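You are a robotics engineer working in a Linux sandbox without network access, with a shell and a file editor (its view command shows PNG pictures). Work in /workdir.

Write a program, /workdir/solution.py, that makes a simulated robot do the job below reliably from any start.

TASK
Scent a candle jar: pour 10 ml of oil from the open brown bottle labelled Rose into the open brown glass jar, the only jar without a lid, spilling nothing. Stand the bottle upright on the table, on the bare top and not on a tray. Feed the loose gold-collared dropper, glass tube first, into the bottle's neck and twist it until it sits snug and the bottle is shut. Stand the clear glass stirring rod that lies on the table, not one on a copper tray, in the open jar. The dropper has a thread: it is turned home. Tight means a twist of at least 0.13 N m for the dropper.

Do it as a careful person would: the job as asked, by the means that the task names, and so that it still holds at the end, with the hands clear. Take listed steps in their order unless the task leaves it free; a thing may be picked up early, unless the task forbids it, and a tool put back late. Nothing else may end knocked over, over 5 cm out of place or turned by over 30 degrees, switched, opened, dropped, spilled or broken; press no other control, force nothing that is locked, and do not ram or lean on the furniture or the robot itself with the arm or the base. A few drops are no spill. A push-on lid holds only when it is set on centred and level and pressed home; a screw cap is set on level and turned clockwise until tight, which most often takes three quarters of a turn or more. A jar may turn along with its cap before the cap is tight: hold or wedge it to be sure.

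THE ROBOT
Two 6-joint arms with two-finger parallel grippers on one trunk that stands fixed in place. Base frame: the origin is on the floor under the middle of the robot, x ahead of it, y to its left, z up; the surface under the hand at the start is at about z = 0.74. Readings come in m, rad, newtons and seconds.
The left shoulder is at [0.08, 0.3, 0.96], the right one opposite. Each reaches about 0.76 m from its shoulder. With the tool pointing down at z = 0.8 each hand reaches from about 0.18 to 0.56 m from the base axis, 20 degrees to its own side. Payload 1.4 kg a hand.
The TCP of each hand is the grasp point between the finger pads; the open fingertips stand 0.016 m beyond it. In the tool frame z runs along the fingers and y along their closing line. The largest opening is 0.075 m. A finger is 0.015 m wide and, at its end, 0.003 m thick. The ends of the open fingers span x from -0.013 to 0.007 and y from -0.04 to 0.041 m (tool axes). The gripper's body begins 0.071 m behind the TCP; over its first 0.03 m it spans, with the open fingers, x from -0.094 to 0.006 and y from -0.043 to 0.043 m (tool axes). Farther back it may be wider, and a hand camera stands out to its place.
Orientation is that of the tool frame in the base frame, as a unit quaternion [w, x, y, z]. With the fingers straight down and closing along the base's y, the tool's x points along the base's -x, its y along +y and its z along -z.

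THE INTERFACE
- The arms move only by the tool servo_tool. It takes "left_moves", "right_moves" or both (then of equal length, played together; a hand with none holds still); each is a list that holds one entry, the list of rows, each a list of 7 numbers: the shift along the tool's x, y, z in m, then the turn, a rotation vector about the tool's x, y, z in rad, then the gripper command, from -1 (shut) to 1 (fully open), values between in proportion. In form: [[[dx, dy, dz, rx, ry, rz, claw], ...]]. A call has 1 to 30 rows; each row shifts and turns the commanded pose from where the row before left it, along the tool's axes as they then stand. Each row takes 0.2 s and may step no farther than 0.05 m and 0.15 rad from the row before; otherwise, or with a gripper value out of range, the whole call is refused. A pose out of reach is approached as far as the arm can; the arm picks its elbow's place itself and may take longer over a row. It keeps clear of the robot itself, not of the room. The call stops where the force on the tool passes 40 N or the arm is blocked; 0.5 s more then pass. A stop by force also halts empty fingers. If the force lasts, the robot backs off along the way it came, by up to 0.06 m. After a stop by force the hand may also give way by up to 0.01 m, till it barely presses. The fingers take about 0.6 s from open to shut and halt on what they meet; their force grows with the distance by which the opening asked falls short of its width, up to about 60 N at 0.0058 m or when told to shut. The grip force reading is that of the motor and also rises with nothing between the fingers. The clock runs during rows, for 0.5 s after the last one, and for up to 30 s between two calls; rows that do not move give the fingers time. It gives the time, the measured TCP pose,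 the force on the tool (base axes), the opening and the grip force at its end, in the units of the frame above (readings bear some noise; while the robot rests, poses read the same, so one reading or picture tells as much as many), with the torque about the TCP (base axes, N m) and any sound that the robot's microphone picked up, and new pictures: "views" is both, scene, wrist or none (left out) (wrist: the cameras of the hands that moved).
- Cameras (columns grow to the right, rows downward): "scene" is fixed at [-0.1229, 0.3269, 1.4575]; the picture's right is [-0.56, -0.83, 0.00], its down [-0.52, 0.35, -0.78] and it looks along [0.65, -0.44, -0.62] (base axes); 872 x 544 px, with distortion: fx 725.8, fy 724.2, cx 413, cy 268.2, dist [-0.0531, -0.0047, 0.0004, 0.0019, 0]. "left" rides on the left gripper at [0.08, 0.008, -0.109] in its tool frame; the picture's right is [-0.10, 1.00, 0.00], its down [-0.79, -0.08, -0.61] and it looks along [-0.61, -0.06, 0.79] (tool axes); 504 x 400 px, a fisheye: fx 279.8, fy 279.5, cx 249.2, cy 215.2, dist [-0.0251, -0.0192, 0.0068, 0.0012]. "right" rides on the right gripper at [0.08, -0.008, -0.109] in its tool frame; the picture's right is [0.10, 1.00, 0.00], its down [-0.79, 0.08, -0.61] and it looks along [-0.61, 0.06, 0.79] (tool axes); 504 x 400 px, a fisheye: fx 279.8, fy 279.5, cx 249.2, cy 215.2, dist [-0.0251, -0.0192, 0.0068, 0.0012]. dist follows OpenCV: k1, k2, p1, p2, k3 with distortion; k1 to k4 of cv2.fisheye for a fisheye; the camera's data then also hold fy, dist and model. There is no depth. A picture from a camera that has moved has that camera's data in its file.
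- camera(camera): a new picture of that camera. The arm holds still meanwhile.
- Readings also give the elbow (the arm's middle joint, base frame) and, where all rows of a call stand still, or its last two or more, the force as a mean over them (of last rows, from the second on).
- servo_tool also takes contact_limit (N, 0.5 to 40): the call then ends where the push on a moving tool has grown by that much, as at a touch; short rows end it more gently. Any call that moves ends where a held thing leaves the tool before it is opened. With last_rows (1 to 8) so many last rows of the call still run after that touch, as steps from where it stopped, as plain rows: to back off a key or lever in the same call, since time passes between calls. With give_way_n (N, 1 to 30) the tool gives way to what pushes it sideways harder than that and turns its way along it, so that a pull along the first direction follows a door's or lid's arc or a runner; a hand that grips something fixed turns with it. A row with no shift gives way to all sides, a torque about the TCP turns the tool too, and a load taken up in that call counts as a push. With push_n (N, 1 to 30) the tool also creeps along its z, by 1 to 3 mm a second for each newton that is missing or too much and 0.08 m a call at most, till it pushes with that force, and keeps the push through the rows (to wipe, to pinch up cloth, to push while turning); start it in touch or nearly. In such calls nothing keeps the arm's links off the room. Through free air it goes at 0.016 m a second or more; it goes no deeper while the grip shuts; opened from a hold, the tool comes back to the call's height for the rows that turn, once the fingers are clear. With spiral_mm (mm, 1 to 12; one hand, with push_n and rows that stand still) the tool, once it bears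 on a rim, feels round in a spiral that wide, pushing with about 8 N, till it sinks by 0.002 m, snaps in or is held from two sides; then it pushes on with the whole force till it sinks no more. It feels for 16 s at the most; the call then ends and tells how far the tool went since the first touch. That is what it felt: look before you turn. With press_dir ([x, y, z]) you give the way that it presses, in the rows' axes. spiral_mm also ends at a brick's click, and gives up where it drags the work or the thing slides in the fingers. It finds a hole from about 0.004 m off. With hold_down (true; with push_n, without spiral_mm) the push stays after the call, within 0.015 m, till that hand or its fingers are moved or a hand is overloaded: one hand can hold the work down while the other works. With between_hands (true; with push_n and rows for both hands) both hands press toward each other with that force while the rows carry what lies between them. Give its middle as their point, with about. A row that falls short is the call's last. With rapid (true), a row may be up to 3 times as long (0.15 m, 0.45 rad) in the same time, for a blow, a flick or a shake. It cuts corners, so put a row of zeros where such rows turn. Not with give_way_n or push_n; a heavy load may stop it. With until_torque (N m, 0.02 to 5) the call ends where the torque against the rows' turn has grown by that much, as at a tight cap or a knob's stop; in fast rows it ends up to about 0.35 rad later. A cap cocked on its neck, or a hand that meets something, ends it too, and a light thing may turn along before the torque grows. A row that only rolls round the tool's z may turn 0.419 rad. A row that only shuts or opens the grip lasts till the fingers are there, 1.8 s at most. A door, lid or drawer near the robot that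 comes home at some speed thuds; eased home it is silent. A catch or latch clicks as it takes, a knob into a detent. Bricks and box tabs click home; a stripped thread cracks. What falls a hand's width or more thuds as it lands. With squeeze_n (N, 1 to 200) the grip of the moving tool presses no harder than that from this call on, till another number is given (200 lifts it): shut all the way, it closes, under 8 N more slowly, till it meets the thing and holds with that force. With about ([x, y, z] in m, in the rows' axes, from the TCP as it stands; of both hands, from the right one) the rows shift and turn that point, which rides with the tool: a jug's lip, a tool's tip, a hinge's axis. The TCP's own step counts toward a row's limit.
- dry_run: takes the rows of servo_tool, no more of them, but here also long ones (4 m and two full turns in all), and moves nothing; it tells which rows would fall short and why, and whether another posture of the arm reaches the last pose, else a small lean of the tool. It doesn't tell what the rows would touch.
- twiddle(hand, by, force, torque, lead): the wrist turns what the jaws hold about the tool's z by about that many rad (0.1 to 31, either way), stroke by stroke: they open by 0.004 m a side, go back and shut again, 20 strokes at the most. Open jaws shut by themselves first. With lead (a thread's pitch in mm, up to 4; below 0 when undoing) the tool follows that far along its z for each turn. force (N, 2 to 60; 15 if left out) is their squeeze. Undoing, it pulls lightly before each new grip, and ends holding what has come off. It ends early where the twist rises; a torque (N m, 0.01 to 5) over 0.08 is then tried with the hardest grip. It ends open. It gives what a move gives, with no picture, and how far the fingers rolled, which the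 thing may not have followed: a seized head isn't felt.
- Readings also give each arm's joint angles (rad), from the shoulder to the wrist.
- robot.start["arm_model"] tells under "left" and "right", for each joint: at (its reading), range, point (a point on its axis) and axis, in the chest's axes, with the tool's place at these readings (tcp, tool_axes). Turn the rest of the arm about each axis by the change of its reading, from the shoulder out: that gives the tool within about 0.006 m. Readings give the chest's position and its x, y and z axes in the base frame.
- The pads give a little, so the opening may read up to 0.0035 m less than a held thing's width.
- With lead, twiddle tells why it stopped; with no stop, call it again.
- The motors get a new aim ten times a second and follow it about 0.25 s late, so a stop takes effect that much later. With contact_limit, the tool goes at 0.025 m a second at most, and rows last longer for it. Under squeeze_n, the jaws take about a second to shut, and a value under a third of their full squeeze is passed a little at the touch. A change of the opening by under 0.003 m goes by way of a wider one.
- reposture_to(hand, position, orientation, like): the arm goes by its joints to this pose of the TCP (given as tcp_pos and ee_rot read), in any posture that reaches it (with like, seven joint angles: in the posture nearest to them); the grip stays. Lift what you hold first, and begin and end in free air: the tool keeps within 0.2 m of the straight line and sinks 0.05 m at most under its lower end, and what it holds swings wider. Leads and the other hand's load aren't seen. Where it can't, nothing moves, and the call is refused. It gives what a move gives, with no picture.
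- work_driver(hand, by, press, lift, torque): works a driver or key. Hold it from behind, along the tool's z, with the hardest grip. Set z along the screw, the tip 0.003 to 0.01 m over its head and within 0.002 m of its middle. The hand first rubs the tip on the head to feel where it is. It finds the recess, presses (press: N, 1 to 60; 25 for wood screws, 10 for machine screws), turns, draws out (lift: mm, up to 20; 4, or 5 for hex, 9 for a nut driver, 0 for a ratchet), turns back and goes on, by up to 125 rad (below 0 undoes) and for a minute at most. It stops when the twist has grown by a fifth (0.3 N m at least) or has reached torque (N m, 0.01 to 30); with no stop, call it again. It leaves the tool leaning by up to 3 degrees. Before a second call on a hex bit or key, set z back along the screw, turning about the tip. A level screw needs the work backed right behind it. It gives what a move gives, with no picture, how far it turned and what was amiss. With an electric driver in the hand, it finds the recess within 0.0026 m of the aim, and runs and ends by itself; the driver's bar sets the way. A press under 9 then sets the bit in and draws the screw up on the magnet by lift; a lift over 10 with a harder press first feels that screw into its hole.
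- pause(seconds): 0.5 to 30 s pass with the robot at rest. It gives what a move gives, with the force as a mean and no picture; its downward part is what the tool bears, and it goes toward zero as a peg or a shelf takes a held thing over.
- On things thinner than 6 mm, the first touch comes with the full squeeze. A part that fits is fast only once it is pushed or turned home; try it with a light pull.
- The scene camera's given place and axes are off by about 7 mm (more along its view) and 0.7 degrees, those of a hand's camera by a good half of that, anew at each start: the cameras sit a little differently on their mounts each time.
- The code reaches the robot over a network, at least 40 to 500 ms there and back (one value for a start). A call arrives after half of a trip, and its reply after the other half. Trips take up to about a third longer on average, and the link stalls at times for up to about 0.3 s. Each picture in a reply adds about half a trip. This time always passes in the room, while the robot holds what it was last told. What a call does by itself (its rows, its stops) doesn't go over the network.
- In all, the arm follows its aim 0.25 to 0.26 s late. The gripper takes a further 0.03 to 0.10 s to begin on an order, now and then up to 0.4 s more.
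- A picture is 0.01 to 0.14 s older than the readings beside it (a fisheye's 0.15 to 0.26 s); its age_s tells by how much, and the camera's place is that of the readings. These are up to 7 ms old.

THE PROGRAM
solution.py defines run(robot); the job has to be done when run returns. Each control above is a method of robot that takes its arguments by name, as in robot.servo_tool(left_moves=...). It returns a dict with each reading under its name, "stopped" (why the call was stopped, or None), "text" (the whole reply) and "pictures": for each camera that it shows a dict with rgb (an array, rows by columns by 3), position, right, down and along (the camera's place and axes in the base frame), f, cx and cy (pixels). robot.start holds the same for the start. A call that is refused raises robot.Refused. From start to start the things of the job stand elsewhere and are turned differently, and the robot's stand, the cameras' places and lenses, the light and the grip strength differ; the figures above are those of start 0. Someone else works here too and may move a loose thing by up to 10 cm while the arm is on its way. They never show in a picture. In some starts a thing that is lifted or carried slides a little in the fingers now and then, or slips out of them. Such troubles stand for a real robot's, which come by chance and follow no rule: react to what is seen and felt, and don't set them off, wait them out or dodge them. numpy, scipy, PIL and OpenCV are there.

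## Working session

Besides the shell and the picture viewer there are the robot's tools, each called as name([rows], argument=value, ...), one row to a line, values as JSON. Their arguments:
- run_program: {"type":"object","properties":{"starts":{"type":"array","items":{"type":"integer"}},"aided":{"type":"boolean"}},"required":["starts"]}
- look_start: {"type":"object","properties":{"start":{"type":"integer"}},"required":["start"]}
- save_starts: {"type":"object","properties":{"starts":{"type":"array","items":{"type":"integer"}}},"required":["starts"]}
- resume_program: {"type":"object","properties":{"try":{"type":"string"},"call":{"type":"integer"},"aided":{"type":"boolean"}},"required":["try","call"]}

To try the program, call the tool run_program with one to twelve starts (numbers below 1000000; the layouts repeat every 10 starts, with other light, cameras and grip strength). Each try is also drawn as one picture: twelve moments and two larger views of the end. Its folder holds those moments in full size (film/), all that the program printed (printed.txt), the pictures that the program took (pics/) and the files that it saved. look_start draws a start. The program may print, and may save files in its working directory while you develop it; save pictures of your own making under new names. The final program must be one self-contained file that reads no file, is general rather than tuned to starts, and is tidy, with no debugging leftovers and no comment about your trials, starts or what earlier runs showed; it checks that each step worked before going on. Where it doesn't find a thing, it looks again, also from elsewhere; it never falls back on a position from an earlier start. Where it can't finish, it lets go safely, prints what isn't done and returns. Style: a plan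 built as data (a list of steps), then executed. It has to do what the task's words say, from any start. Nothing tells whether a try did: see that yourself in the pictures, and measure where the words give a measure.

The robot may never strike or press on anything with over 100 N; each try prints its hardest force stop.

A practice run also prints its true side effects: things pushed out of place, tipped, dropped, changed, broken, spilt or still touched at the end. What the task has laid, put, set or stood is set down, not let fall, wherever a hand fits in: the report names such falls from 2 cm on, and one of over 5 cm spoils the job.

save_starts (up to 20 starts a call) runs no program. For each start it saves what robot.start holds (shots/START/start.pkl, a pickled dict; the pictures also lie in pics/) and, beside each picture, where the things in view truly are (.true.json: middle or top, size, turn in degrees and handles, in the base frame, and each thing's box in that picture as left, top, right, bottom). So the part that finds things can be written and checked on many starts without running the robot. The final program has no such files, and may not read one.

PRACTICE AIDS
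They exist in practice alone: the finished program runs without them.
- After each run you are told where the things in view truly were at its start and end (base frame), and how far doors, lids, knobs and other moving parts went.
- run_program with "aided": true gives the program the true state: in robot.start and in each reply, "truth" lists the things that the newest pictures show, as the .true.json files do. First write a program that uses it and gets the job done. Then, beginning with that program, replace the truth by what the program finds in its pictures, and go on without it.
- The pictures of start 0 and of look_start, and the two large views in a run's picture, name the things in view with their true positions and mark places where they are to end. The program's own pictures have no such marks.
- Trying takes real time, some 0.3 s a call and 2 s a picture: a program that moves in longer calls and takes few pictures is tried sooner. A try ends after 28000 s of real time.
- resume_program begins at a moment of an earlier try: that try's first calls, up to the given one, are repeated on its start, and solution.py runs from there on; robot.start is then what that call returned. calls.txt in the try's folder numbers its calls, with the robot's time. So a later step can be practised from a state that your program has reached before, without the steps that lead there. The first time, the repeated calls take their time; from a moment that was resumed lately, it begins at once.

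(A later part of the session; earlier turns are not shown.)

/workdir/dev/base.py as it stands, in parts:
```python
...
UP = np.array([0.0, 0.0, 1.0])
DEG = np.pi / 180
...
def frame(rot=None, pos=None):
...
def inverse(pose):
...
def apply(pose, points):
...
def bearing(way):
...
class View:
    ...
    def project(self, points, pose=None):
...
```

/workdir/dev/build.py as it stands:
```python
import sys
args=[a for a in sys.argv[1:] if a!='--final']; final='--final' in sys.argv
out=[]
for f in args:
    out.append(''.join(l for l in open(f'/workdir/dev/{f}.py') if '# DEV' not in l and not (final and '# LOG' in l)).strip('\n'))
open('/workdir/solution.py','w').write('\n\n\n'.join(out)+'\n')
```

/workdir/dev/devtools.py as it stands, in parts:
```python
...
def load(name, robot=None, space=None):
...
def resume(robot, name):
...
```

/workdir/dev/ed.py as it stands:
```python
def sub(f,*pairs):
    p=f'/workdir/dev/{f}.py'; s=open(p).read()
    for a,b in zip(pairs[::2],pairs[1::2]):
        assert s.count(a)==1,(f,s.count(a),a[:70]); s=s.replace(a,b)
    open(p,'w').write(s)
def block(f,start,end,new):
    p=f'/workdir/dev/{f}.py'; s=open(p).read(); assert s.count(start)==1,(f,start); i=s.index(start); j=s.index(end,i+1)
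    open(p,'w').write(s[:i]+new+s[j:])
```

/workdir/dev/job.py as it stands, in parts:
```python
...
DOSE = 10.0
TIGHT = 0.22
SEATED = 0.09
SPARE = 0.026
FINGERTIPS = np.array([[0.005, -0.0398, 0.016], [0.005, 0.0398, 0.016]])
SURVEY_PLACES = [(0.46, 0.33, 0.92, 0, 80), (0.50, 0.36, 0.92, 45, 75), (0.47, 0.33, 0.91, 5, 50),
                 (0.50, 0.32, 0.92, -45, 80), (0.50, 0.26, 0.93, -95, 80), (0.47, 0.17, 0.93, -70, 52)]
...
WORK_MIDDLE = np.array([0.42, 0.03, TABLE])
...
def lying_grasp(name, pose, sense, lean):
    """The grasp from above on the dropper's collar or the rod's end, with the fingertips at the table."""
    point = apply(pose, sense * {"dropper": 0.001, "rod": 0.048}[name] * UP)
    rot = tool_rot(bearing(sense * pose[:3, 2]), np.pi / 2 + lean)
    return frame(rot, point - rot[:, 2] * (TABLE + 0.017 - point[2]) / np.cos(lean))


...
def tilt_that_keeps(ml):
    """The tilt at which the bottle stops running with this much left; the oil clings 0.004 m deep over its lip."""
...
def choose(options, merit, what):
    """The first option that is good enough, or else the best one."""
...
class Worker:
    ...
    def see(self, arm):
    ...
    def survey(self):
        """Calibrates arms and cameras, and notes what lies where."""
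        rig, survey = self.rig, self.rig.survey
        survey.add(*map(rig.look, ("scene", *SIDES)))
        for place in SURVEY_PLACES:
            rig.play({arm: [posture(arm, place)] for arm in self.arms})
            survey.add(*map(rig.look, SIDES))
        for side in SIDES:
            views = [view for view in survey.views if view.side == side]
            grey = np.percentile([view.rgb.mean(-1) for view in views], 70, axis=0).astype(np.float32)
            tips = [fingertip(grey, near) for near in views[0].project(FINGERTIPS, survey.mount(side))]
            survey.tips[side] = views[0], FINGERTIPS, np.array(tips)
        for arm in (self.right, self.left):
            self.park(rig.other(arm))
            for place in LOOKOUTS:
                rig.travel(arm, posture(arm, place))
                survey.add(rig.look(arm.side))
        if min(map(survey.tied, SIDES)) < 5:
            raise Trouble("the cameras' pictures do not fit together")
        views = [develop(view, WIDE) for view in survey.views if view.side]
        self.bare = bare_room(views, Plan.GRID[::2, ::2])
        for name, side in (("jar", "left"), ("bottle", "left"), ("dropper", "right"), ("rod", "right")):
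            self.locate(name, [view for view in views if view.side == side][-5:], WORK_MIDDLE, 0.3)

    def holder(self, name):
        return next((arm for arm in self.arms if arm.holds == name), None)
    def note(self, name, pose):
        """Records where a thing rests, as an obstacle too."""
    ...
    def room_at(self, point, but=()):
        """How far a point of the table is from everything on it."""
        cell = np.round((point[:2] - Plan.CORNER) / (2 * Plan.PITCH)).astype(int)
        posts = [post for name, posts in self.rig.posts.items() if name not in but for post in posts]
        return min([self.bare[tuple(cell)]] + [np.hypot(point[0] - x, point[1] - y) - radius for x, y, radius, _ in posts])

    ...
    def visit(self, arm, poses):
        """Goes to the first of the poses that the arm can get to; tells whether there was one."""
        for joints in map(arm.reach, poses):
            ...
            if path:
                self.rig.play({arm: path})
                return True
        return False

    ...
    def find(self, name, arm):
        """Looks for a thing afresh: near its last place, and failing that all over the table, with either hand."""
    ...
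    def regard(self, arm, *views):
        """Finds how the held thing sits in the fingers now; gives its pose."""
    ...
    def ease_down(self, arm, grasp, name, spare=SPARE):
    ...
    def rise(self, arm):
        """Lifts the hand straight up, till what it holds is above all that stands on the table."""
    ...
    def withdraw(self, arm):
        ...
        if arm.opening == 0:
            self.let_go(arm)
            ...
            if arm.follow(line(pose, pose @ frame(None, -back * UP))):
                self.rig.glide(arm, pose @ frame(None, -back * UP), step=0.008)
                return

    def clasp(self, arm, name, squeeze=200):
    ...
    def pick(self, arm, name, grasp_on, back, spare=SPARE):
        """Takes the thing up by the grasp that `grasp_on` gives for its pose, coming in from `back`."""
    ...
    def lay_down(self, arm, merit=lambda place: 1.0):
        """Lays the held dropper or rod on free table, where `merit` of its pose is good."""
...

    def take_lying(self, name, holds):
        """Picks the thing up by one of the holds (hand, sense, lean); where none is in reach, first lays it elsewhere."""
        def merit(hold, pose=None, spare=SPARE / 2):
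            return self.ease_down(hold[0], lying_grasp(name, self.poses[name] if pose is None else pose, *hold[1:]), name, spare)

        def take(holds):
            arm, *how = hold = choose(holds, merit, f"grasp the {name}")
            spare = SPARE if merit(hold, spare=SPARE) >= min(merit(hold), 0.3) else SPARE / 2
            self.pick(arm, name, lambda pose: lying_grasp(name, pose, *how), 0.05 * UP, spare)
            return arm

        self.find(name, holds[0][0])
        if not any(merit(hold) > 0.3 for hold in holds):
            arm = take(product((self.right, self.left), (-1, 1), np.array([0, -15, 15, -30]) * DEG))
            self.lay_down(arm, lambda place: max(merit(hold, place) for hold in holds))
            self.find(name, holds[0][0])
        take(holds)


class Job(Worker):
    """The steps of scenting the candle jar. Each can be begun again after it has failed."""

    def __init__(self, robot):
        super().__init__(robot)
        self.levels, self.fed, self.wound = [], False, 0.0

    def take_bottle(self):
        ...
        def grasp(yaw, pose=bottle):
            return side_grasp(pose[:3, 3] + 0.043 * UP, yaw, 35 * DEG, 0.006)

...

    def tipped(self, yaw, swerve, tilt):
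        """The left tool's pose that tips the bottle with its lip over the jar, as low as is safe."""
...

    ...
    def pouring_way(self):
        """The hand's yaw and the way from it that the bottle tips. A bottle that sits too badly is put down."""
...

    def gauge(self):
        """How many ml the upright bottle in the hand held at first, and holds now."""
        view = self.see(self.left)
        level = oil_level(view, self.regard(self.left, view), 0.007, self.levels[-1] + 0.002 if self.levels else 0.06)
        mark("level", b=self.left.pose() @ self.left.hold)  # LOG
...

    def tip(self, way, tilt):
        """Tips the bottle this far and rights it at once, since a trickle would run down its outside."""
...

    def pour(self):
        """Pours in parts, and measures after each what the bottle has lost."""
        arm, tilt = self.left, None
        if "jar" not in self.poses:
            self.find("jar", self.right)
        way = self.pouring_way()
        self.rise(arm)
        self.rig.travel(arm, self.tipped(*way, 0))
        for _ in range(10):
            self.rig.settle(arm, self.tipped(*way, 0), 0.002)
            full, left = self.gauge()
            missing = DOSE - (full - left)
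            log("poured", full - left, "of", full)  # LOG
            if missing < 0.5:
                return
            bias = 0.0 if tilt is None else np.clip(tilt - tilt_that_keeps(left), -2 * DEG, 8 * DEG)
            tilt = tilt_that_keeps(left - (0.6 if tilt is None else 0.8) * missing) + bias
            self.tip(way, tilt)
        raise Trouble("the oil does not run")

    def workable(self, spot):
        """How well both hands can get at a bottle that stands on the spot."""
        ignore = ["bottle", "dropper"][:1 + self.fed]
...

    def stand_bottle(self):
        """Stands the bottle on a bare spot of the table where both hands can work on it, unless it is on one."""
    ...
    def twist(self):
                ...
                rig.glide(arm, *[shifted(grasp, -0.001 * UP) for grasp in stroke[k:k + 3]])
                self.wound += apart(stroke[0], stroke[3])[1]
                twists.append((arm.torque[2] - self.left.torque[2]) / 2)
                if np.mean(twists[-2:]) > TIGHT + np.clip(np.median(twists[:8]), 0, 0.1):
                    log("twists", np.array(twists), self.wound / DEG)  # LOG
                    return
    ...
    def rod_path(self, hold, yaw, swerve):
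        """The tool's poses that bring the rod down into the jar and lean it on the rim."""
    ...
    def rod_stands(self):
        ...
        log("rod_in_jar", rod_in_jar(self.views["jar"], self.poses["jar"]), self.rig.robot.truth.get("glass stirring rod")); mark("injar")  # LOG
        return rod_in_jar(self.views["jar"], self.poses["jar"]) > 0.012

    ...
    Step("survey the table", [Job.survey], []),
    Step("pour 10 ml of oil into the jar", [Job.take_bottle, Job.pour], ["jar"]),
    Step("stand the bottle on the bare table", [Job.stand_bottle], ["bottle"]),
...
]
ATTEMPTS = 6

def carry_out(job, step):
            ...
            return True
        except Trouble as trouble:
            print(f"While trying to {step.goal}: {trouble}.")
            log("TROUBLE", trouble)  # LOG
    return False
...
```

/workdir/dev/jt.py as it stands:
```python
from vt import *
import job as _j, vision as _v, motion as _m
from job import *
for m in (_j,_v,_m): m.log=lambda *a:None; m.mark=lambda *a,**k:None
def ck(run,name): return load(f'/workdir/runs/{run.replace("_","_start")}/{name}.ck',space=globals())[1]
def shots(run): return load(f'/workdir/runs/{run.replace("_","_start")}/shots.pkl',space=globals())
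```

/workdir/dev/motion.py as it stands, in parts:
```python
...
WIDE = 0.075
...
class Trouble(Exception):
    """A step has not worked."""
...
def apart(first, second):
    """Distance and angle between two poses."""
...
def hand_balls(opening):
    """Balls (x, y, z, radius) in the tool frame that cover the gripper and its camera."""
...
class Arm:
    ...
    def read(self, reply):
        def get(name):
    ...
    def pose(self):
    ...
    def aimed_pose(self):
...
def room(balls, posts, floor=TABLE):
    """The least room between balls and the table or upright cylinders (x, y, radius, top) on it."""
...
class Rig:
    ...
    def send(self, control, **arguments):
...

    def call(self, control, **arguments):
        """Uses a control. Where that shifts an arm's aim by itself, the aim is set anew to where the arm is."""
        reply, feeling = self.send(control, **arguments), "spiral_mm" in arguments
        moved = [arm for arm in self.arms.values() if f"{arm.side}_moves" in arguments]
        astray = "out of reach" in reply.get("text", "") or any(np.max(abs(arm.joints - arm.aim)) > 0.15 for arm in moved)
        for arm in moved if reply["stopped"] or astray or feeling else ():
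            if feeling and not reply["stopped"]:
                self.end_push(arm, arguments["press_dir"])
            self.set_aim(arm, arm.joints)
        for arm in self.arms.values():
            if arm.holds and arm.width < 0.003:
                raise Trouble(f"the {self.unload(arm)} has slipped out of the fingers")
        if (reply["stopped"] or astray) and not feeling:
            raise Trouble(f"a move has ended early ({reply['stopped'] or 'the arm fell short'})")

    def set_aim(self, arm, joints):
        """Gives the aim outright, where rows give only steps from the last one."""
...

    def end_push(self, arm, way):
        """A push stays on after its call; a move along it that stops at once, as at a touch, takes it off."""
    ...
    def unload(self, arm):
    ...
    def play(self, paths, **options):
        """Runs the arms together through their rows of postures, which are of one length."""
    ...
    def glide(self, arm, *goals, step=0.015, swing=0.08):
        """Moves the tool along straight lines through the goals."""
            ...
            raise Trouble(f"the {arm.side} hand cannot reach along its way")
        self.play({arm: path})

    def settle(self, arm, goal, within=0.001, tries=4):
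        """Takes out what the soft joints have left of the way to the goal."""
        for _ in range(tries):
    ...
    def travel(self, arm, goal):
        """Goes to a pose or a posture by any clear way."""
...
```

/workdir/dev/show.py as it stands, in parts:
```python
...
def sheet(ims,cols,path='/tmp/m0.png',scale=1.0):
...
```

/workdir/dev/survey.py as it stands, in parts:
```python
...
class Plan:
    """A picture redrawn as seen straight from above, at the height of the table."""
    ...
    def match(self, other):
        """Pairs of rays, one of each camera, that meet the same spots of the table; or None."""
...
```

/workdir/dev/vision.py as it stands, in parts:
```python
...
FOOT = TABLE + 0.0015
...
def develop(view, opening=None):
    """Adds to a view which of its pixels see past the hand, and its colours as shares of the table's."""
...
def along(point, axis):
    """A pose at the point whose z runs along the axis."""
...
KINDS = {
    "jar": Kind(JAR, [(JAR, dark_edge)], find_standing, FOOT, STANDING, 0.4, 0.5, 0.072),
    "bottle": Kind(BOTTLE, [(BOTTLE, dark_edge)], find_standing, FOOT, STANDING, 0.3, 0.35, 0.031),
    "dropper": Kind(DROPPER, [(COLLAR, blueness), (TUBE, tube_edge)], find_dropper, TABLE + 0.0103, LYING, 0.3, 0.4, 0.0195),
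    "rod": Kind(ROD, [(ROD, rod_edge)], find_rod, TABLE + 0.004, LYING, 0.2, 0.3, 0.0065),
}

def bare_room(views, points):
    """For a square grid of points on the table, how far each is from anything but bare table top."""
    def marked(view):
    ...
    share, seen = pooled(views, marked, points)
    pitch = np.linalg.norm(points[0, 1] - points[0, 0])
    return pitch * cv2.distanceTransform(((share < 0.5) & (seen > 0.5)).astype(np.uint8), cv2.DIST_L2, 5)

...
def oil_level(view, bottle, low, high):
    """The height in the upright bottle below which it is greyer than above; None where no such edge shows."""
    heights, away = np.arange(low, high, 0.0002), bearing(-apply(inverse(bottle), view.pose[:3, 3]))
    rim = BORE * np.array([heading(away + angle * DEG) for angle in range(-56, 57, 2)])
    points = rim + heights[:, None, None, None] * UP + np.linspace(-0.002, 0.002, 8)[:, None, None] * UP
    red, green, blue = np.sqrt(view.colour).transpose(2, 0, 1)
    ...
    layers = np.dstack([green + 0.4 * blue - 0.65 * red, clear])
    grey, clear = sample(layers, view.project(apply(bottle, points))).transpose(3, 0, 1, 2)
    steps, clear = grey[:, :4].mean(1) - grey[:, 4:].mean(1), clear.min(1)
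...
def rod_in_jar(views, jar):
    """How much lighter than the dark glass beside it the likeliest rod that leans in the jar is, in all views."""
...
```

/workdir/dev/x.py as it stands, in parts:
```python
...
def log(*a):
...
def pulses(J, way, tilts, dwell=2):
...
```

View /tmp/m0.png

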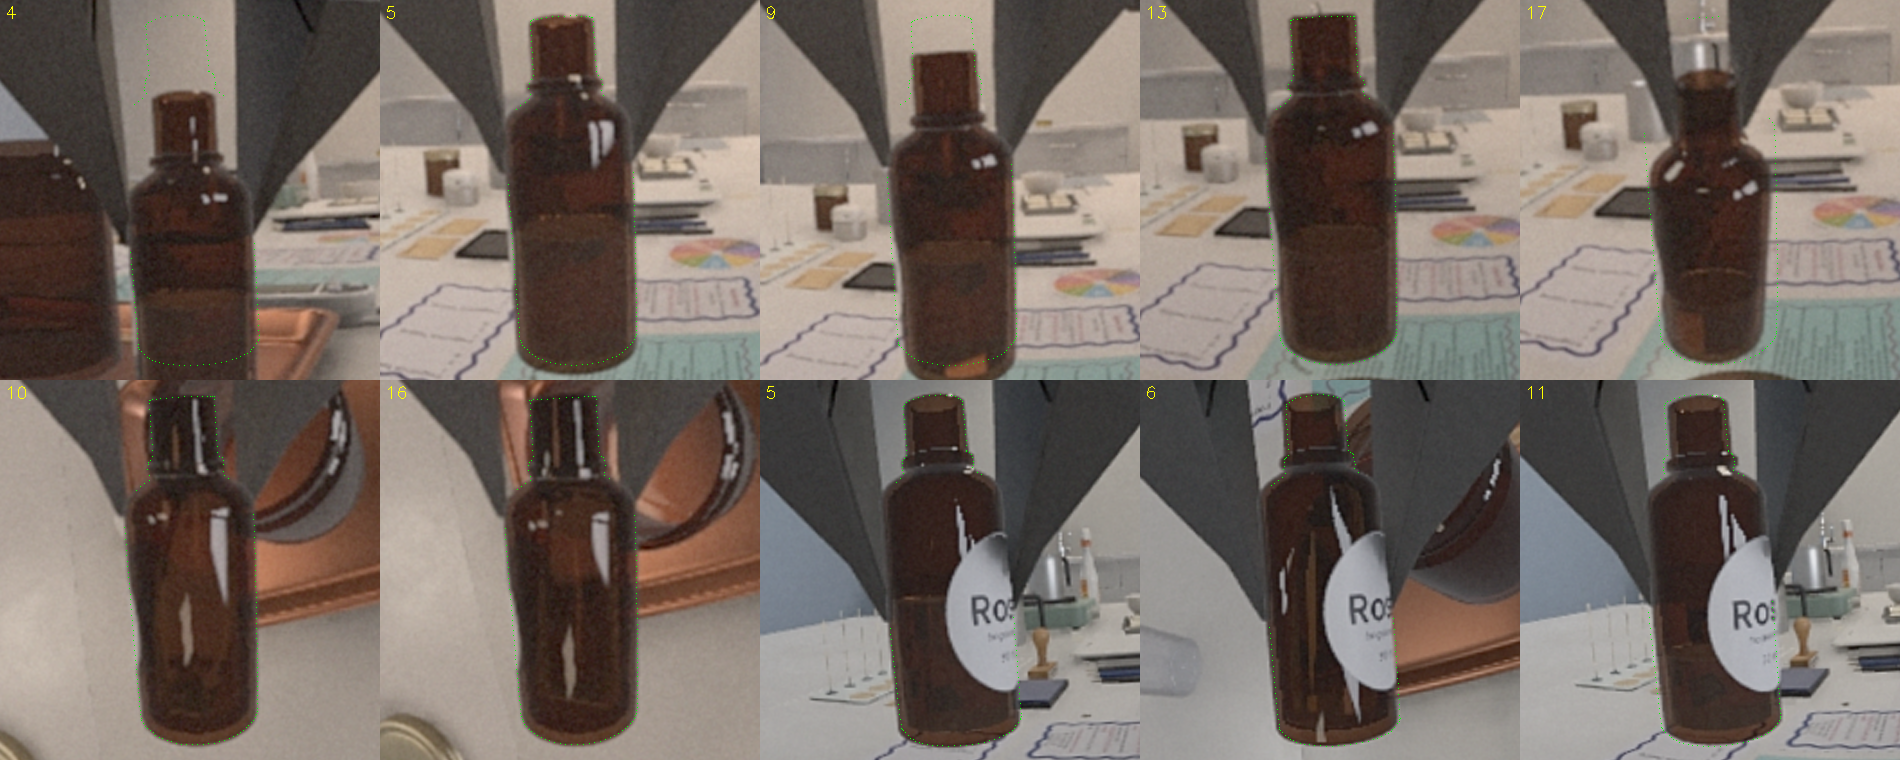

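```bash
cd /workdir/dev; cat > a29.py <<'E'
import glob,re,sys,numpy as np
for r in sorted(sum([glob.glob(f'/workdir/runs/{a}_start*') for a in sys.argv[1:]],[])):
    out=[]
    for l in open(r+'/log.txt'):
        w=l.split()
        if w[1]=='regard' and '[' in l[3:]:
            v=[np.array(x.split(),float) for x in re.findall(r'\[([^\]]*)\]',l)[1:]]
            if np.linalg.norm(v[0])>6 or np.linalg.norm(v[1])>5: out.append('%s %s %.0fmm/%.0fd'%(w[0],w[2][:3],np.linalg.norm(v[0]),np.linalg.norm(v[1])))
        if w[1]=='picked': out.append('P'+w[2][0]+w[0].split('/')[0][1:])
        if w[1]=='TROUBLE': out.append(w[0]+'!'+' '.join(w[3:7]))
    print(r[-11:],*out)
E
python3 a29.py 022 023 024 044
```

```text
/022_start0 Pb62 Pd147 Pd176 Pr319
/022_start1 Pb61 Pd143 Pd167 Pr307 [310/32]!is no place to [373/52]!jar cannot be found [435/72]!jar cannot be found [497/92]!jar cannot be found [559/112]!jar cannot be found [621/132]!jar cannot be found
/022_start2 Pb64 [67/4] bot 12mm/9d [133/15]!dropper is not where Pd160 Pd189 [196/27] dro 6mm/6d Pr339 [342/38]!is no place to [346/38]!move was stopped: it [408/58]!jar cannot be found [470/78]!jar cannot be found [532/98]!jar cannot be found [594/118]!jar cannot be found
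/022_start3 Pb63 Pd131 Pd158 [165/21] dro 4mm/6d [212/25]!collar does not go Pr314 [322/35]!jar is not where [341/40] rod 7mm/3d
/022_start4 Pb62 Pd143 Pd173 [180/23] dro 2mm/8d [222/27]!collar does not go [244/29]!move was stopped: stopped Pr358 [365/39] rod 7mm/1d
/022_start5 Pb64 Pd149 Pd179 [186/23] dro 4mm/9d [271/35]!collar does not go [364/42]!rod is not where Pr397
/022_start6 Pb62 Pd130 Pd157 [165/21] dro 1mm/5d [305/33]!rod is not where [335/41]!fingers have missed the [364/47]!fingers have missed the [390/53]!fingers have missed the [416/59]!fingers have missed the [443/65]!fingers have missed the
/022_start7 Pb62 Pd141 Pd166 [215/27]!collar does not go [238/29]!move was stopped: stopped Pr340
/022_start8 Pb61 Pd140 Pd168 [175/23] dro 3mm/8d Pr314
/022_start9 Pb64 Pd146 Pd170 [222/27]!collar does not go Pr327 [334/37] rod 8mm/1d
/023_start1 Pb61 Pd132 Pd161 [168/21] dro 3mm/6d Pr306
/023_start2 Pb64 [91/8]!oil would not fall Pd180 Pd211 [218/28] dro 3mm/6d Pr364
/023_start4 Pb62 Pd143 Pd172 [179/23] dro 2mm/6d [214/27]!tube does not go Pr379
/023_start6 Pb62 Pd144 Pd172 [179/23] dro 2mm/6d [206/27]!tube does not go Pr357
024_start10 Pb85 Pd168 Pd198 [205/30] dro 4mm/8d Pr338
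024_start11 Pb61 Pd157 Pd187 [194/25] dro 4mm/5d [237/30]!fingers have missed the [268/33]!fingers have missed the [301/36]!fingers have missed the [332/39]!fingers have missed the [363/42]!fingers have missed the [395/45]!fingers have missed the
024_start12 Pb61 Pd128 Pd157 [164/21] dro 2mm/7d Pr296
024_start13 Pb62 Pd140 Pd170 [177/23] dro 1mm/8d Pr298
024_start14 Pb62 Pd132 Pd159 Pr292 [293/31]!rod has slipped out Pr322
024_start15 Pb64 Pd135 Pd162 [170/21] dro 3mm/7d [230/26]!move was stopped: stopped Pr335
024_start16 Pb64 Pd146 Pd174 [182/23] dro 3mm/7d Pr322
024_start17 Pb62 Pd129 Pd156 [164/21] dro 4mm/5d [243/25]!collar does not go Pr347
024_start18 Pb64 [126/13]!is no way to [141/17]!is no way to Pd165 Pd191 [198/29] dro 4mm/8d Pr338
024_start19 Pb63 [66/4] bot 9mm/3d [72/5] bot 14mm/3d Pd158 Pd187 [194/25] dro 4mm/6d Pr326 [333/39] rod 7mm/1d
044_start11 Pb64 Pd148 Pd177 Pr346 [353/41] rod 18mm/2d
044_start15 Pb61 [64/4] bot 21mm/2d [73/6]!oil would not fall [88/9] bot 10mm/4d [129/17] bot 15mm/6d Pd162 Pd189 [197/29] dro 4mm/5d Pr335
044_start18 Pb61 Pd131 Pd157 Pr281 [285/33]!rod has slipped out [317/41]!fingers have missed the Pr344
044_start19 Pb64 Pd148 Pd178 [185/25] dro 3mm/5d Pr313 [320/37] rod 11mm/8d
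/044_start2 Pb63 Pd145 Pd175 Pr326
044_start20 Pb62 Pd147 Pd175 [182/25] dro 3mm/7d [282/30]!move has ended early Pr342
044_start21 Pb64 Pd152 Pd183 [190/25] dro 4mm/6d [301/32]!move has ended early [328/38]!fingers have missed the [355/44]!fingers have missed the [377/49]!rod is not where [393/53]!is no way to [419/59]!fingers have missed the
044_start22 Pb64 Pd144 Pd173 [180/25] dro 1mm/6d Pr345
044_start23 Pb61 Pd148 Pd173 Pr305
044_start24 Pb62 Pd147 Pd174 [298/34]!rod is not where Pr329 [336/44] rod 6mm/2d
```

```bash
cd /workdir; ls runs/044_start15; grep -il "spil" runs/*/*.txt runs/*/*.json 2>/dev/null | head; ls dev/*.md *.md 2>/dev/null; ls dev; ls runs | tr '\n' ' '
```

```text
calls.txt
clear_hands.ck
feed.ck
film
film.png
leave_bottle.ck
log.txt
moves.pkl
pics
pour.ck
printed.txt
seat.ck
shots.pkl
solution.py
stand_bottle.ck
stand_rod.ck
steady_bottle.ck
survey.ck
take_bottle.ck
twist.ck
a1.py
a10.py
a11.py
a12.py
a13.py
a14.py
a15.py
a16.py
a17.py
a18.py
a19.py
a2.py
a20.py
a21.py
a22.py
a23.py
a24.py
a25.py
a26.py
a27.py
a28.py
a29.py
a3.py
a4.py
a5.py
a6.py
a7.py
a8.py
a9.py
ba0.py
base.py
base0.py
build.py
calib.py
devtools.py
e1.py
e10.py
e2.py
e3.py
e4.py
e5.py
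e6.py
e7.py
e8.py
e9.py
ed.py
fake.py
job.py
job_v1.py
job_v2.py
job_v3.py
job_v4.py
job_v5.py
jt.py
k1.py
lv.py
lv2.py
lv3.py
motion.py
motion0.py
mv.py
offline.py
resurvey.py
show.py
sm.sh
survey.py
sv.py
vision.py
vision_v5.py
vt.py
x.py
zs.py
002_start0 003_start3 003_start4 003_start8 004_start3 005_start3 006_start0 006_start1 006_start14 006_start2 006_start3 006_start5 006_start6 006_start8 007_start0 008_start0 009_start0 010_start0 011_start3 012_start3 013_start3 014_start3 015_start3 016_start3 017_start3 018_start0 018_start2 018_start5 019_start0 019_start2 020_start2 021_start0 021_start3 022_start0 022_start1 022_start2 022_start3 022_start4 022_start5 022_start6 022_start7 022_start8 022_start9 023_start1 023_start2 023_start4 023_start6 024_start10 024_start11 024_start12 024_start13 024_start14 024_start15 024_start16 024_start17 024_start18 024_start19 025_start11 026_start11 027_start16 028_start16 029_start16 030_start3 031_start16 032_start16 033_start16 034_start11 035_start11 036_start11 037_start11 038_start11 039_start11 040_start16 041_start11 042_start11 043_start11 044_start11 044_start15 044_start18 044_start19 044_start2 044_start20 044_start21 044_start22 044_start23 044_start24 
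```

```bash
cd /workdir/dev; grep -n "CHECKPOINT take_bottle\|choose tip" ../runs/044_start19/log.txt; cat > e11.py <<'E'
def main(robot):
    J = resume(robot, "/workdir/runs/044_start19/take_bottle.ck"); rig, arm = J.rig, J.left
    J.confirm = lambda *a: None
    J.note("jar", frame(None, [0.45, 0.28, FOOT]))
    way = J.pouring_way(); J.rise(arm); rig.travel(arm, J.tipped(*way, 0)); rig.settle(arm, J.tipped(*way, 0), 0.002)
    print("gauge", J.gauge())
    pulses(J, way, [94, 96, 96.5])
    print("gauge", J.gauge(), J.levels)
E
python3 build.py base survey motion vision job devtools x e11
```

```text
27:[67/4] CHECKPOINT take_bottle
28:[67/4] choose tip the bottle over the jar 0.8915 (-1.087 -0.6981)
```

resume_program(try="044_start19", call=67, aided=true)

```text
start 19: the program ran to its end; ended at 165 s after 29 calls; force stops 0; side effects: spilled 11 ml or g; drop rose is still touched; something was spilt; picture: runs/045_start19/film.png
truly, at the start (base frame, m): dropper bottle middle [0.465, 0.13, 0.787], turned -90.0 degrees; candle jar middle [0.548, 0.095, 0.785], turned -50.0 degrees; white table top [0.53, 0.0, 0.74], turned -90.0 degrees; glass stirring rod middle [0.328, -0.023, 0.744], turned 149.0 degrees; scent wheel chart middle [0.468, 0.358, 0.74], its own corners [[0.531, 0.421, 0.74], [0.405, 0.421, 0.74], [0.405, 0.295, 0.74], [0.531, 0.295, 0.74]], 100% lying open; scent wheel chart middle [0.475, -0.367, 0.74], its own corners [[0.413, -0.303, 0.74], [0.411, -0.429, 0.741], [0.537, -0.431, 0.74], [0.539, -0.305, 0.74]], 100% lying open; fragrance sheet middle [0.539, -0.231, 0.74], its own corners [[0.645, -0.287, 0.74], [0.644, -0.173, 0.74], [0.432, -0.175, 0.74], [0.433, -0.289, 0.74]], 100% lying open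; pen middle [0.545, -0.448, 0.744], turned -4.0 degrees; fragrance sheet middle [0.51, 0.489, 0.74], its own corners [[0.617, 0.434, 0.74], [0.615, 0.548, 0.74], [0.403, 0.545, 0.74], [0.405, 0.431, 0.741]], 100% lying open; pen middle [0.553, -0.484, 0.744], turned 1.0 degrees; dropper middle [0.354, 0.06, 0.751], turned -90.0 degrees; copper tray middle [0.533, 0.095, 0.747], turned -89.0 degrees; instruction card middle [0.54, -0.09, 0.74], turned -91.0 degrees; pen middle [0.561, -0.52, 0.744], turned 6.0 degrees; wooden wick holder middle [0.529, 0.051, 0.743], turned 1.0 degrees; unit button middle [0.447, 0.006, 0.758], slid to -0.0 (shut 0.0, open 0.001)
truly, at the end (base frame, m): dropper bottle middle [0.449, 0.287, 0.918], turned -79.0 degrees; candle jar middle [0.548, 0.095, 0.785], turned -50.0 degrees; white table top [0.53, 0.0, 0.74], turned -90.0 degrees; glass stirring rod middle [0.328, -0.023, 0.744], turned 149.0 degrees; scent wheel chart middle [0.468, 0.358, 0.74], its own corners [[0.531, 0.421, 0.74], [0.405, 0.421, 0.74], [0.405, 0.295, 0.74], [0.531, 0.295, 0.74]], 100% lying open; scent wheel chart middle [0.475, -0.367, 0.74], its own corners [[0.413, -0.303, 0.74], [0.411, -0.429, 0.741], [0.537, -0.431, 0.74], [0.539, -0.305, 0.74]], 100% lying open; copper tray middle [0.533, 0.095, 0.747], turned -89.0 degrees; fragrance sheet middle [0.51, 0.489, 0.74], its own corners [[0.617, 0.434, 0.74], [0.615, 0.548, 0.74], [0.403, 0.545, 0.74], [0.405, 0.431, 0.741]], 100% lying open; pen middle [0.545, -0.448, 0.744], turned -4.0 degrees; dropper middle [0.354, 0.06, 0.751], turned -90.0 degrees; round-headed scent strip middle [0.594, 0.078, 0.751], turned 43.0 degrees; round-headed scent strip middle [0.595, 0.079, 0.75], turned 46.0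 degrees; wooden wick holder middle [0.529, 0.051, 0.743], turned 1.0 degrees; round-headed scent strip middle [0.596, 0.075, 0.75], turned 41.0 degrees; pen middle [0.553, -0.484, 0.744], turned 1.0 degrees; unit button middle [0.447, 0.006, 0.758], slid to -0.0 (shut 0.0, open 0.001)
truly, parts that move: unit button slides from 0 (shut) to 1 (open) mm: -0 at the start, -0 to -0 on the way, -0 at the end; ink pad's lid turns from 0 (shut) to 180 (open) degrees: 180 at the start, 180 to 180 on the way, 180 at the end; hold button slides from 0 (shut) to 1 (open) mm: -0 at the start, -0 to -0 on the way, -0 at the end; power button slides from 0 (shut) to 1 (open) mm: -0 at the start, -0 to -0 on the way, -0 at the end; kitchen scale tare button slides from 0 (shut) to 2 (open) mm: -0 at the start, -0 to -0 on the way, -0 at the end
gauge [20.8801 20.8801]
gauge [20.8801  9.752 ] [0.03639999999999995, 0.025399999999999968, 0.019799999999999977, 0.017799999999999983, 0.017799999999999983]
```

```bash
cd /workdir/dev; grep -B4 -A12 "TROUBLE" ../runs/044_start24/log.txt | cut -c1-140 | grep -v "guess jar\|reach the jar"; grep -h "picked rod\|\] rod " ../runs/044_*/log.txt | cut -c1-100 | awk '{printf "%s%s", ($2=="picked"?"\n":" "), substr($0,index($0,$2))}'
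```

```text
[295/33]   guess rod [ 0.348 -0.168  0.744] 0.6198
[295/33] locate rod [[ 0.417  0.909  0.003] [ 0.353 -0.169  0.745]] 1
[295/33] choose grasp the rod 1 (right 1 0.2094)
[298/34] confirm rod [0. 0. 0.] 0
[298/34] TROUBLE the rod is not where it was
[307/36] locate jar [[-0.    -0.     1.   ] [ 0.525  0.101  0.742]] 0.808
[314/38]   guess rod [ 0.358 -0.087  0.744] 0.6732
[314/38] locate rod [[ 0.409  0.912  0.007] [ 0.357 -0.088  0.745]] 0.9944
[320/40]   guess rod [ 0.352 -0.087  0.744] 0.6833
[320/40] locate rod [[ 0.408  0.913  0.01 ] [ 0.357 -0.088  0.745]] 0.9746
[320/40] choose grasp the rod 0.9038 (right 1 0.2094)
[323/41] confirm rod [-0.42   0.09   0.255] 0.8807
[328/42] confirm rod [0.7 2.4 0.5] 0.6012

picked rod 0.007 [47.3  0.4 20.2] [-2.6  0.2 -0.5] rod [0.203 0.495 0.138] rod [0.424 0.692 1.14 ] rod [-0.385  0.869 -0.865] rod [ 0.235 -0.919  0.986]
picked rod 0.0071 [44.5  0.1 21.7] [-1.14  -0.663 -0.757] rod [ 0.421 -0.108 -0.504] rod [ 0.83  -0.388 -0.561] rod [ 0.892 -0.508 -0.341] rod [1.6 1.1 3.4]
picked rod 0.0069 [45.4  0.1 20.3] [-0.239 -0.955  0.071]
picked rod 0.0069 [47.3 -0.5 21.1] [ 0.182 -0.649 -0.587] rod [-0.676 -0.991  0.934] rod [0.026 0.467 0.49 ] rod [-0.9 -0.6 -3.8] rod [1.8 0.1 2.6]
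picked rod 0.007 [44.2  0.4 20.3] [-0.747  0.048 -0.344] rod [ 0.286 -0.507 -0.61 ] rod [-0.9  1.2 -1.7] rod [-0.277 -0.708 -1.5  ] rod [-0.249 -1.143  0.024]
picked rod 0.0068 [44.5 -0.3 21.5] [ 0.479 -1.458 -0.277] rod [-0.252  0.666 -0.578] rod [-0.515  0.475  0.984] rod [-1.072  0.897 -0.963] rod [0.601 0.39  0.747]
picked rod 0.007 [43.8 -0.5 22.2] [-0.103 -0.175  0.473] rod [0.614 0.738 0.929] rod [ 0.824 -0.234 -0.145] rod [ 0.23  -0.337 -0.171] rod [0.2 1.3 2.5]
picked rod 0.007 [45.8 -0.1 20. ] [-1.419 -0.453 -1.158] rod [ 0.77  -0.212 -0.701] rod [-0.685  1.302  0.047] rod [-0.6 -0.2 -2. ] rod [ 1.8 -1.1  1.9]
picked rod 0.007 [46.4  0.4 20.5] [ 0.982 -0.565 -0.104] rod [0.186 0.231 0.574] rod [-0.6    0.771 -0.587] rod [-0.831  0.875  0.393] rod [-0.017  1.058  0.147]
picked rod 0.007 [44.6 -0.2 21.3] [-0.213  0.056  0.214] rod [ 0.11   0.978 -1.103] rod [ 0.539 -0.182  0.686] rod [ 1.5 -0.2 -0.4] rod [ 0.226 -1.34   1.025]
```

```bash
cd /workdir/dev; cat > a30.py <<'E'
from jt import *
J=ck('044_19','leave_bottle')
lying=along(KINDS["rod"].rest * UP, [1, 0, 0])
for s in (1,42/48,38/48):
    hold=inverse(lying_grasp("rod", lying, s, 12*DEG)) @ lying
    for sw in (0,50,90):
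        P=J.rod_path(hold,0.6,sw*DEG)
        print(round(s*48),sw,[round(1000*room(np.c_[apply(p,hand_balls(o)[:,:3]),hand_balls(o)[:,3]],J.rig.posts['jar'])) for p,o in ((P[2],0.007),(P[3],0.007),(P[3],0.033))])
E
python3 a30.py
```

```text
48 0 [32, 20, 20]
48 50 [32, 18, 18]
48 90 [32, 18, 18]
42 0 [26, 14, 14]
42 50 [26, 13, 12]
42 90 [26, 12, 13]
38 0 [22, 10, 10]
38 50 [22, 9, 8]
38 90 [22, 8, 9]
```

```bash
cd /workdir/dev; python3 - <<'E'
from ed import *
block('motion','    def call(self, control','    def set_aim(', '''    def call(self, control, **arguments):
        """Uses a control. Where that shifts an arm's aim by itself, the aim is set anew to where the arm is."""
        stopped, feeling = self.send(control, **arguments)["stopped"], "spiral_mm" in arguments
        moved = [arm for arm in self.arms.values() if f"{arm.side}_moves" in arguments]
        astray = any(np.greater(apart(arm.pose(), arm.aimed_pose()), [0.03, 0.2]).any() for arm in moved)
        for arm in moved if stopped or astray or feeling else ():
            if feeling and not stopped:
                self.end_push(arm, arguments["press_dir"])
            self.set_aim(arm, arm.joints)
        for arm in self.arms.values():
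            if arm.holds and arm.width < 0.003:
                raise Trouble(f"the {self.unload(arm)} has slipped out of the fingers")
        if (stopped or astray) and not feeling:
            raise Trouble(f"a move has ended early ({stopped or 'the arm fell short'})")

''')
sub('motion','''        self.play({arm: path})
        if np.max(abs(arm.joints - arm.aim)) > 0.03:
            self.set_aim(arm, arm.aim)
''','''        self.play({arm: path})
        self.undo_drift(arm)
''','''    def end_push(self''','''    def undo_drift(self, arm):
        """In free air, takes out the error that many rows have added up in the aim."""
        if np.max(abs(arm.joints - arm.aim)) > 0.028:
            self.set_aim(arm, arm.aim)

    def end_push(self''')
sub('vision','''def bare_room(views, points):
    """For a square grid of points on the table, how far each is from anything but bare table top."""''','''def bare_room(views, points, known):
    """For a square grid of points on the table, how far each is from anything but bare top and the known posts."""''',
'''    pitch = np.linalg.norm(points[0, 1] - points[0, 0])
    return pitch * cv2.distanceTransform(((share < 0.5) & (seen > 0.5)).astype(np.uint8), cv2.DIST_L2, 5)''',
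'''    bare = (share < 0.5) & (seen > 0.5)
    for x, y, radius, _ in known:
        bare |= np.hypot(points[..., 0] - x, points[..., 1] - y) < 2 * radius + 0.004
    return np.linalg.norm(points[0, 1] - points[0, 0]) * cv2.distanceTransform(bare.astype(np.uint8), cv2.DIST_L2, 5)''',
'''bearing(-apply(inverse(bottle), view.pose[:3, 3]))''','''bearing(bottle[:3, 3] - view.pose[:3, 3])''',
'''    points = rim + heights[:, None, None, None] * UP + np.linspace''','''    points = rim + apply(bottle, heights[:, None, None, None] * UP) + np.linspace''',
'''view.project(apply(bottle, points))).transpose(3, 0, 1, 2)''','''view.project(points)).transpose(3, 0, 1, 2)''')
sub('job','''        self.bare = bare_room(views, Plan.GRID[::2, ::2])
''','','''[-5:], WORK_MIDDLE, 0.3)
''','''[-5:], WORK_MIDDLE, 0.3)
        self.bare = bare_room(views, Plan.GRID[::2, ::2], rig.posts.get("dropper", []) + rig.posts.get("rod", []))
''','''        cell = np.round((point[:2] - Plan.CORNER) / (2 * Plan.PITCH)).astype(int)
''','''        cell = np.round((point[:2] - Plan.CORNER) / (2 * Plan.PITCH)).astype(int).clip(0, np.array(self.bare.shape) - 1)
''','''                self.rig.play({arm: path})
                return True''','''                self.rig.play({arm: path})
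                self.rig.undo_drift(arm)
                return True''','''                self.rig.glide(arm, pose @ frame(None, -back * UP), step=0.008)
''','''                self.rig.glide(arm, pose @ frame(None, -back * UP), step=0.008)
                self.rig.undo_drift(arm)
''','"rod": 0.048','"rod": 0.042',
'''self.levels, self.fed, self.wound = [], False, 0.0''','''self.levels, self.fed, self.regrasps = [], False, 0''',
'''                self.wound += apart(stroke[0], stroke[3])[1]
''','','self.wound / DEG','14.4 * len(twists)')
block('job','    def take_lying(self','class Job(','''    def take_lying(self, name, holds):
        """Picks the thing up by one of the holds (hand, sense, lean); where none is easy, first lays it elsewhere."""
        def merit(hold, pose=None, spare=SPARE / 2):
            grasp = lying_grasp(name, self.poses[name] if pose is None else pose, *hold[1:])
            tips = apply(grasp, [[-0.003, side * (KINDS[name].width + spare) / 2, 0.008] for side in (-1, 1)])
            bare = all(self.room_at(tip, KINDS) > 0.012 for tip in tips)
            return self.ease_down(hold[0], grasp, name, spare) * (1.0 if bare else 0.25)

        def take(holds):
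            arm, *how = hold = choose(holds, merit, f"grasp the {name}")
            spare = SPARE if merit(hold, spare=SPARE) >= min(merit(hold), 0.3) else SPARE / 2
            self.pick(arm, name, lambda pose: lying_grasp(name, pose, *how), 0.05 * UP, spare)
            return arm

        self.find(name, holds[0][0])
        others = list(product((self.right, self.left), (-1, 1, -0.2, 0.2), np.array([0, -15, 15, -30]) * DEG))
        direct = max(map(merit, holds))
        if direct < 0.3 and any(merit(hold) > direct + 0.1 for hold in others):
            self.lay_down(take(others), lambda place: max(merit(hold, place) for hold in holds))
            self.find(name, holds[0][0])
        take(holds)


''')
block('job','    def pour(self):','    def workable(','''    def pour(self):
        """Pours in parts, and measures after each what the bottle has lost."""
        arm, cling, share = self.left, 1.5 * DEG, 0.55
        if "jar" not in self.poses:
            self.find("jar", self.right)
        way = self.pouring_way()
        self.rise(arm)
        self.rig.travel(arm, self.tipped(*way, 0))
        full, left = self.gauge(way)
        for _ in range(12):
            missing = DOSE - (full - left)
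            log("poured", full - left, "of", full)  # LOG
            if missing < 0.4:
                return
            part = max(share * missing, 0.5)
            expected = left - part
            self.tip(way, tilt_that_keeps(left) + cling + part * TILT_PER_ML)
            full, left = self.gauge(way)
            cling, share = cling + 0.8 * (left - expected) * TILT_PER_ML, 0.8
        raise Trouble("the oil does not run")

''')
sub('job','''SEATED = 0.09
''','''TILT_PER_ML = 0.74 * DEG
SEATED = 0.09
''','''    def gauge(self):
        """How many ml the upright bottle in the hand held at first, and holds now."""
        view = self.see(self.left)
        level = oil_level(view, self.regard(self.left, view), 0.007,''','''    def gauge(self, way):
        """How many ml the upright bottle in the hand held at first, and holds now."""
        self.rig.settle(self.left, self.tipped(*way, 0), 0.002)
        view = self.see(self.left)
        bottle = self.regard(self.left, view)
        self.check_hold()
        level = oil_level(view, bottle, 0.007,''',
'''    def tipped(self, yaw''','''    def check_hold(self):
        """A bottle that has slid far in the fingers is put down, to be grasped anew."""
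        tool = inverse(self.left.hold)
        if self.regrasps < 3 and (tool[2, 3] > BOTTLE_GRIP + 0.011 or abs(np.arcsin(-tool[2, 2]) - BOTTLE_DIP) > 7 * DEG):
            self.regrasps += 1
            self.stand_bottle()
            raise Trouble("the bottle has slid in the fingers")

    def tipped(self, yaw''','''pose[:3, 3] + 0.043 * UP, yaw, 35 * DEG, 0.006)''','''pose[:3, 3] + BOTTLE_GRIP * UP, yaw, BOTTLE_DIP, 0.006)''',
'''SPARE = 0.026
''','''SPARE = 0.026
BOTTLE_GRIP, BOTTLE_DIP = 0.043, 35 * DEG
''','[Job.take_bottle, Job.pour]','[Job.take_bottle, Job.check_hold, Job.pour]','ATTEMPTS = 6','ATTEMPTS = 8')
E
cat > a31.py <<'E'
from jt import *
ims=[]
for r in sys.argv[1:]:
    J=ck(r,'survey'); views=[develop(v,WIDE) for v in J.rig.survey.views if v.side]
    b=bare_room(views,Plan.GRID[::2,::2],J.rig.posts['dropper']+J.rig.posts['rod'])
    im=np.dstack([np.clip(b*4000,0,200)+55*(b>0),55*(J.bare>0)+np.clip(b*4000,0,200),100*(b>0.012)]).astype(np.uint8)[200::-1,360:100:-1]
    ims.append(cv2.resize(im,None,fx=2,fy=2,interpolation=0))
sheet(ims,3)
for r in ['044_15','044_19','044_2','024_19','022_2']:
    out=[]
    for tag,v,t,e in shots(r):
        if tag=='level': develop(v,e['width']); out.append(round(1000*(oil_level(v,e['b'],0.007,0.045) or 0),1))
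    print(r,out)
E
python3 a31.py 044_18 044_22 044_24; grep -h "\] level" ../runs/044_start{15,19,2}/log.txt | awk '{printf "%s ",$3}'
```

```text
044_15 [36.6, 36.2, 35.6, 30.8, 29.4, 21.4]
044_19 [37.0, 32.6, 26.6, 22.8, 19.8]
044_2 [36.2, 32.2, 25.4, 23.4, 20.4]
024_19 [32.6, 25.6, 18.4, 16.4, 16.2]
022_2 [36.0, 28.6, 18.4]
37.2 35 35.4 30.4 28.4 18.8 37 32.6 26.4 22.6 19.8 36.6 32.2 25.2 22.8 20.2 
```

View /tmp/m0.png

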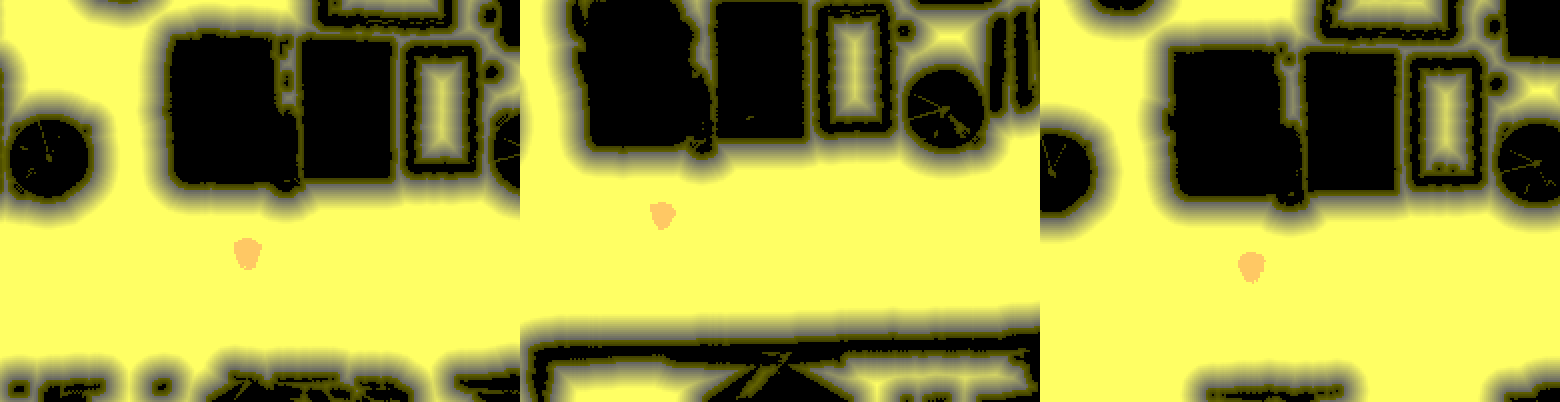

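```bash
cd /workdir/dev; python3 - <<'E'
from ed import *
sub('job','''        except Trouble as trouble:
            print(f"While''','''        except (Trouble, LookupError, ValueError) as trouble:
            print(f"While''','''            log("TROUBLE", trouble)  # LOG''','''            log("TROUBLE", trouble); isinstance(trouble, Trouble) or __import__("traceback").print_exc()  # LOG''')
E
cat > a32.py <<'E'
from jt import *
import re
for r in sorted(glob.glob('/workdir/runs/0[24]4_start*')):
    L=open(r+'/log.txt').read().split('\n'); S=None; out=[]
    for i,l in enumerate(L):
        m=re.match(r'\[\d+/(\d+)\] locate jar \[\[.*\] \[(.*)\]\]',l)
        if m:
            S=S or load(r+'/shots.pkl',space=globals()); k=int(m[1]); vs=[develop(S[j][1],S[j][3]['width']) for j in (k-1,k)]
            out.append('%.3f%s'%(rod_in_jar(vs,frame(None,np.array(m[2].split(),float))),'*'*('rod_in_jar' in L[i+1])))
    print(r[-11:],*out)
E
OMP_NUM_THREADS=1 python3 a32.py; python3 build.py base survey motion vision job devtools x e7
```

```text
024_start10 0.008 0.015 0.048*
024_start11 0.014 0.009 0.017 0.013 0.013 0.008
024_start12 0.010 0.046*
024_start13 0.010 0.042*
024_start14 0.010 0.012 0.039*
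024_start15 0.010 0.006 0.042*
024_start16 0.009 0.038*
024_start17 0.013 0.002 0.041*
024_start18 0.014 0.005 0.005 0.042*
024_start19 0.006 0.041*
044_start11 0.012 0.047*
044_start15 0.009 0.005 0.042*
044_start18 0.012 0.021 0.013 0.041*
044_start19 0.006 0.044*
/044_start2 0.010 0.048*
044_start20 0.009 0.014 0.040*
044_start21 0.013 0.014 0.014 0.015 0.014 0.012
044_start22 0.007 0.046*
044_start23 0.018 0.040*
044_start24 0.008 0.018 0.039*
```

```bash
cd /workdir/dev; python3 - <<'E'
from ed import *
sub('job','self.poses["jar"]) > 0.012','self.poses["jar"]) > 0.028')
E
python3 build.py base survey motion vision job devtools x e7
```

```text
(no output)
```

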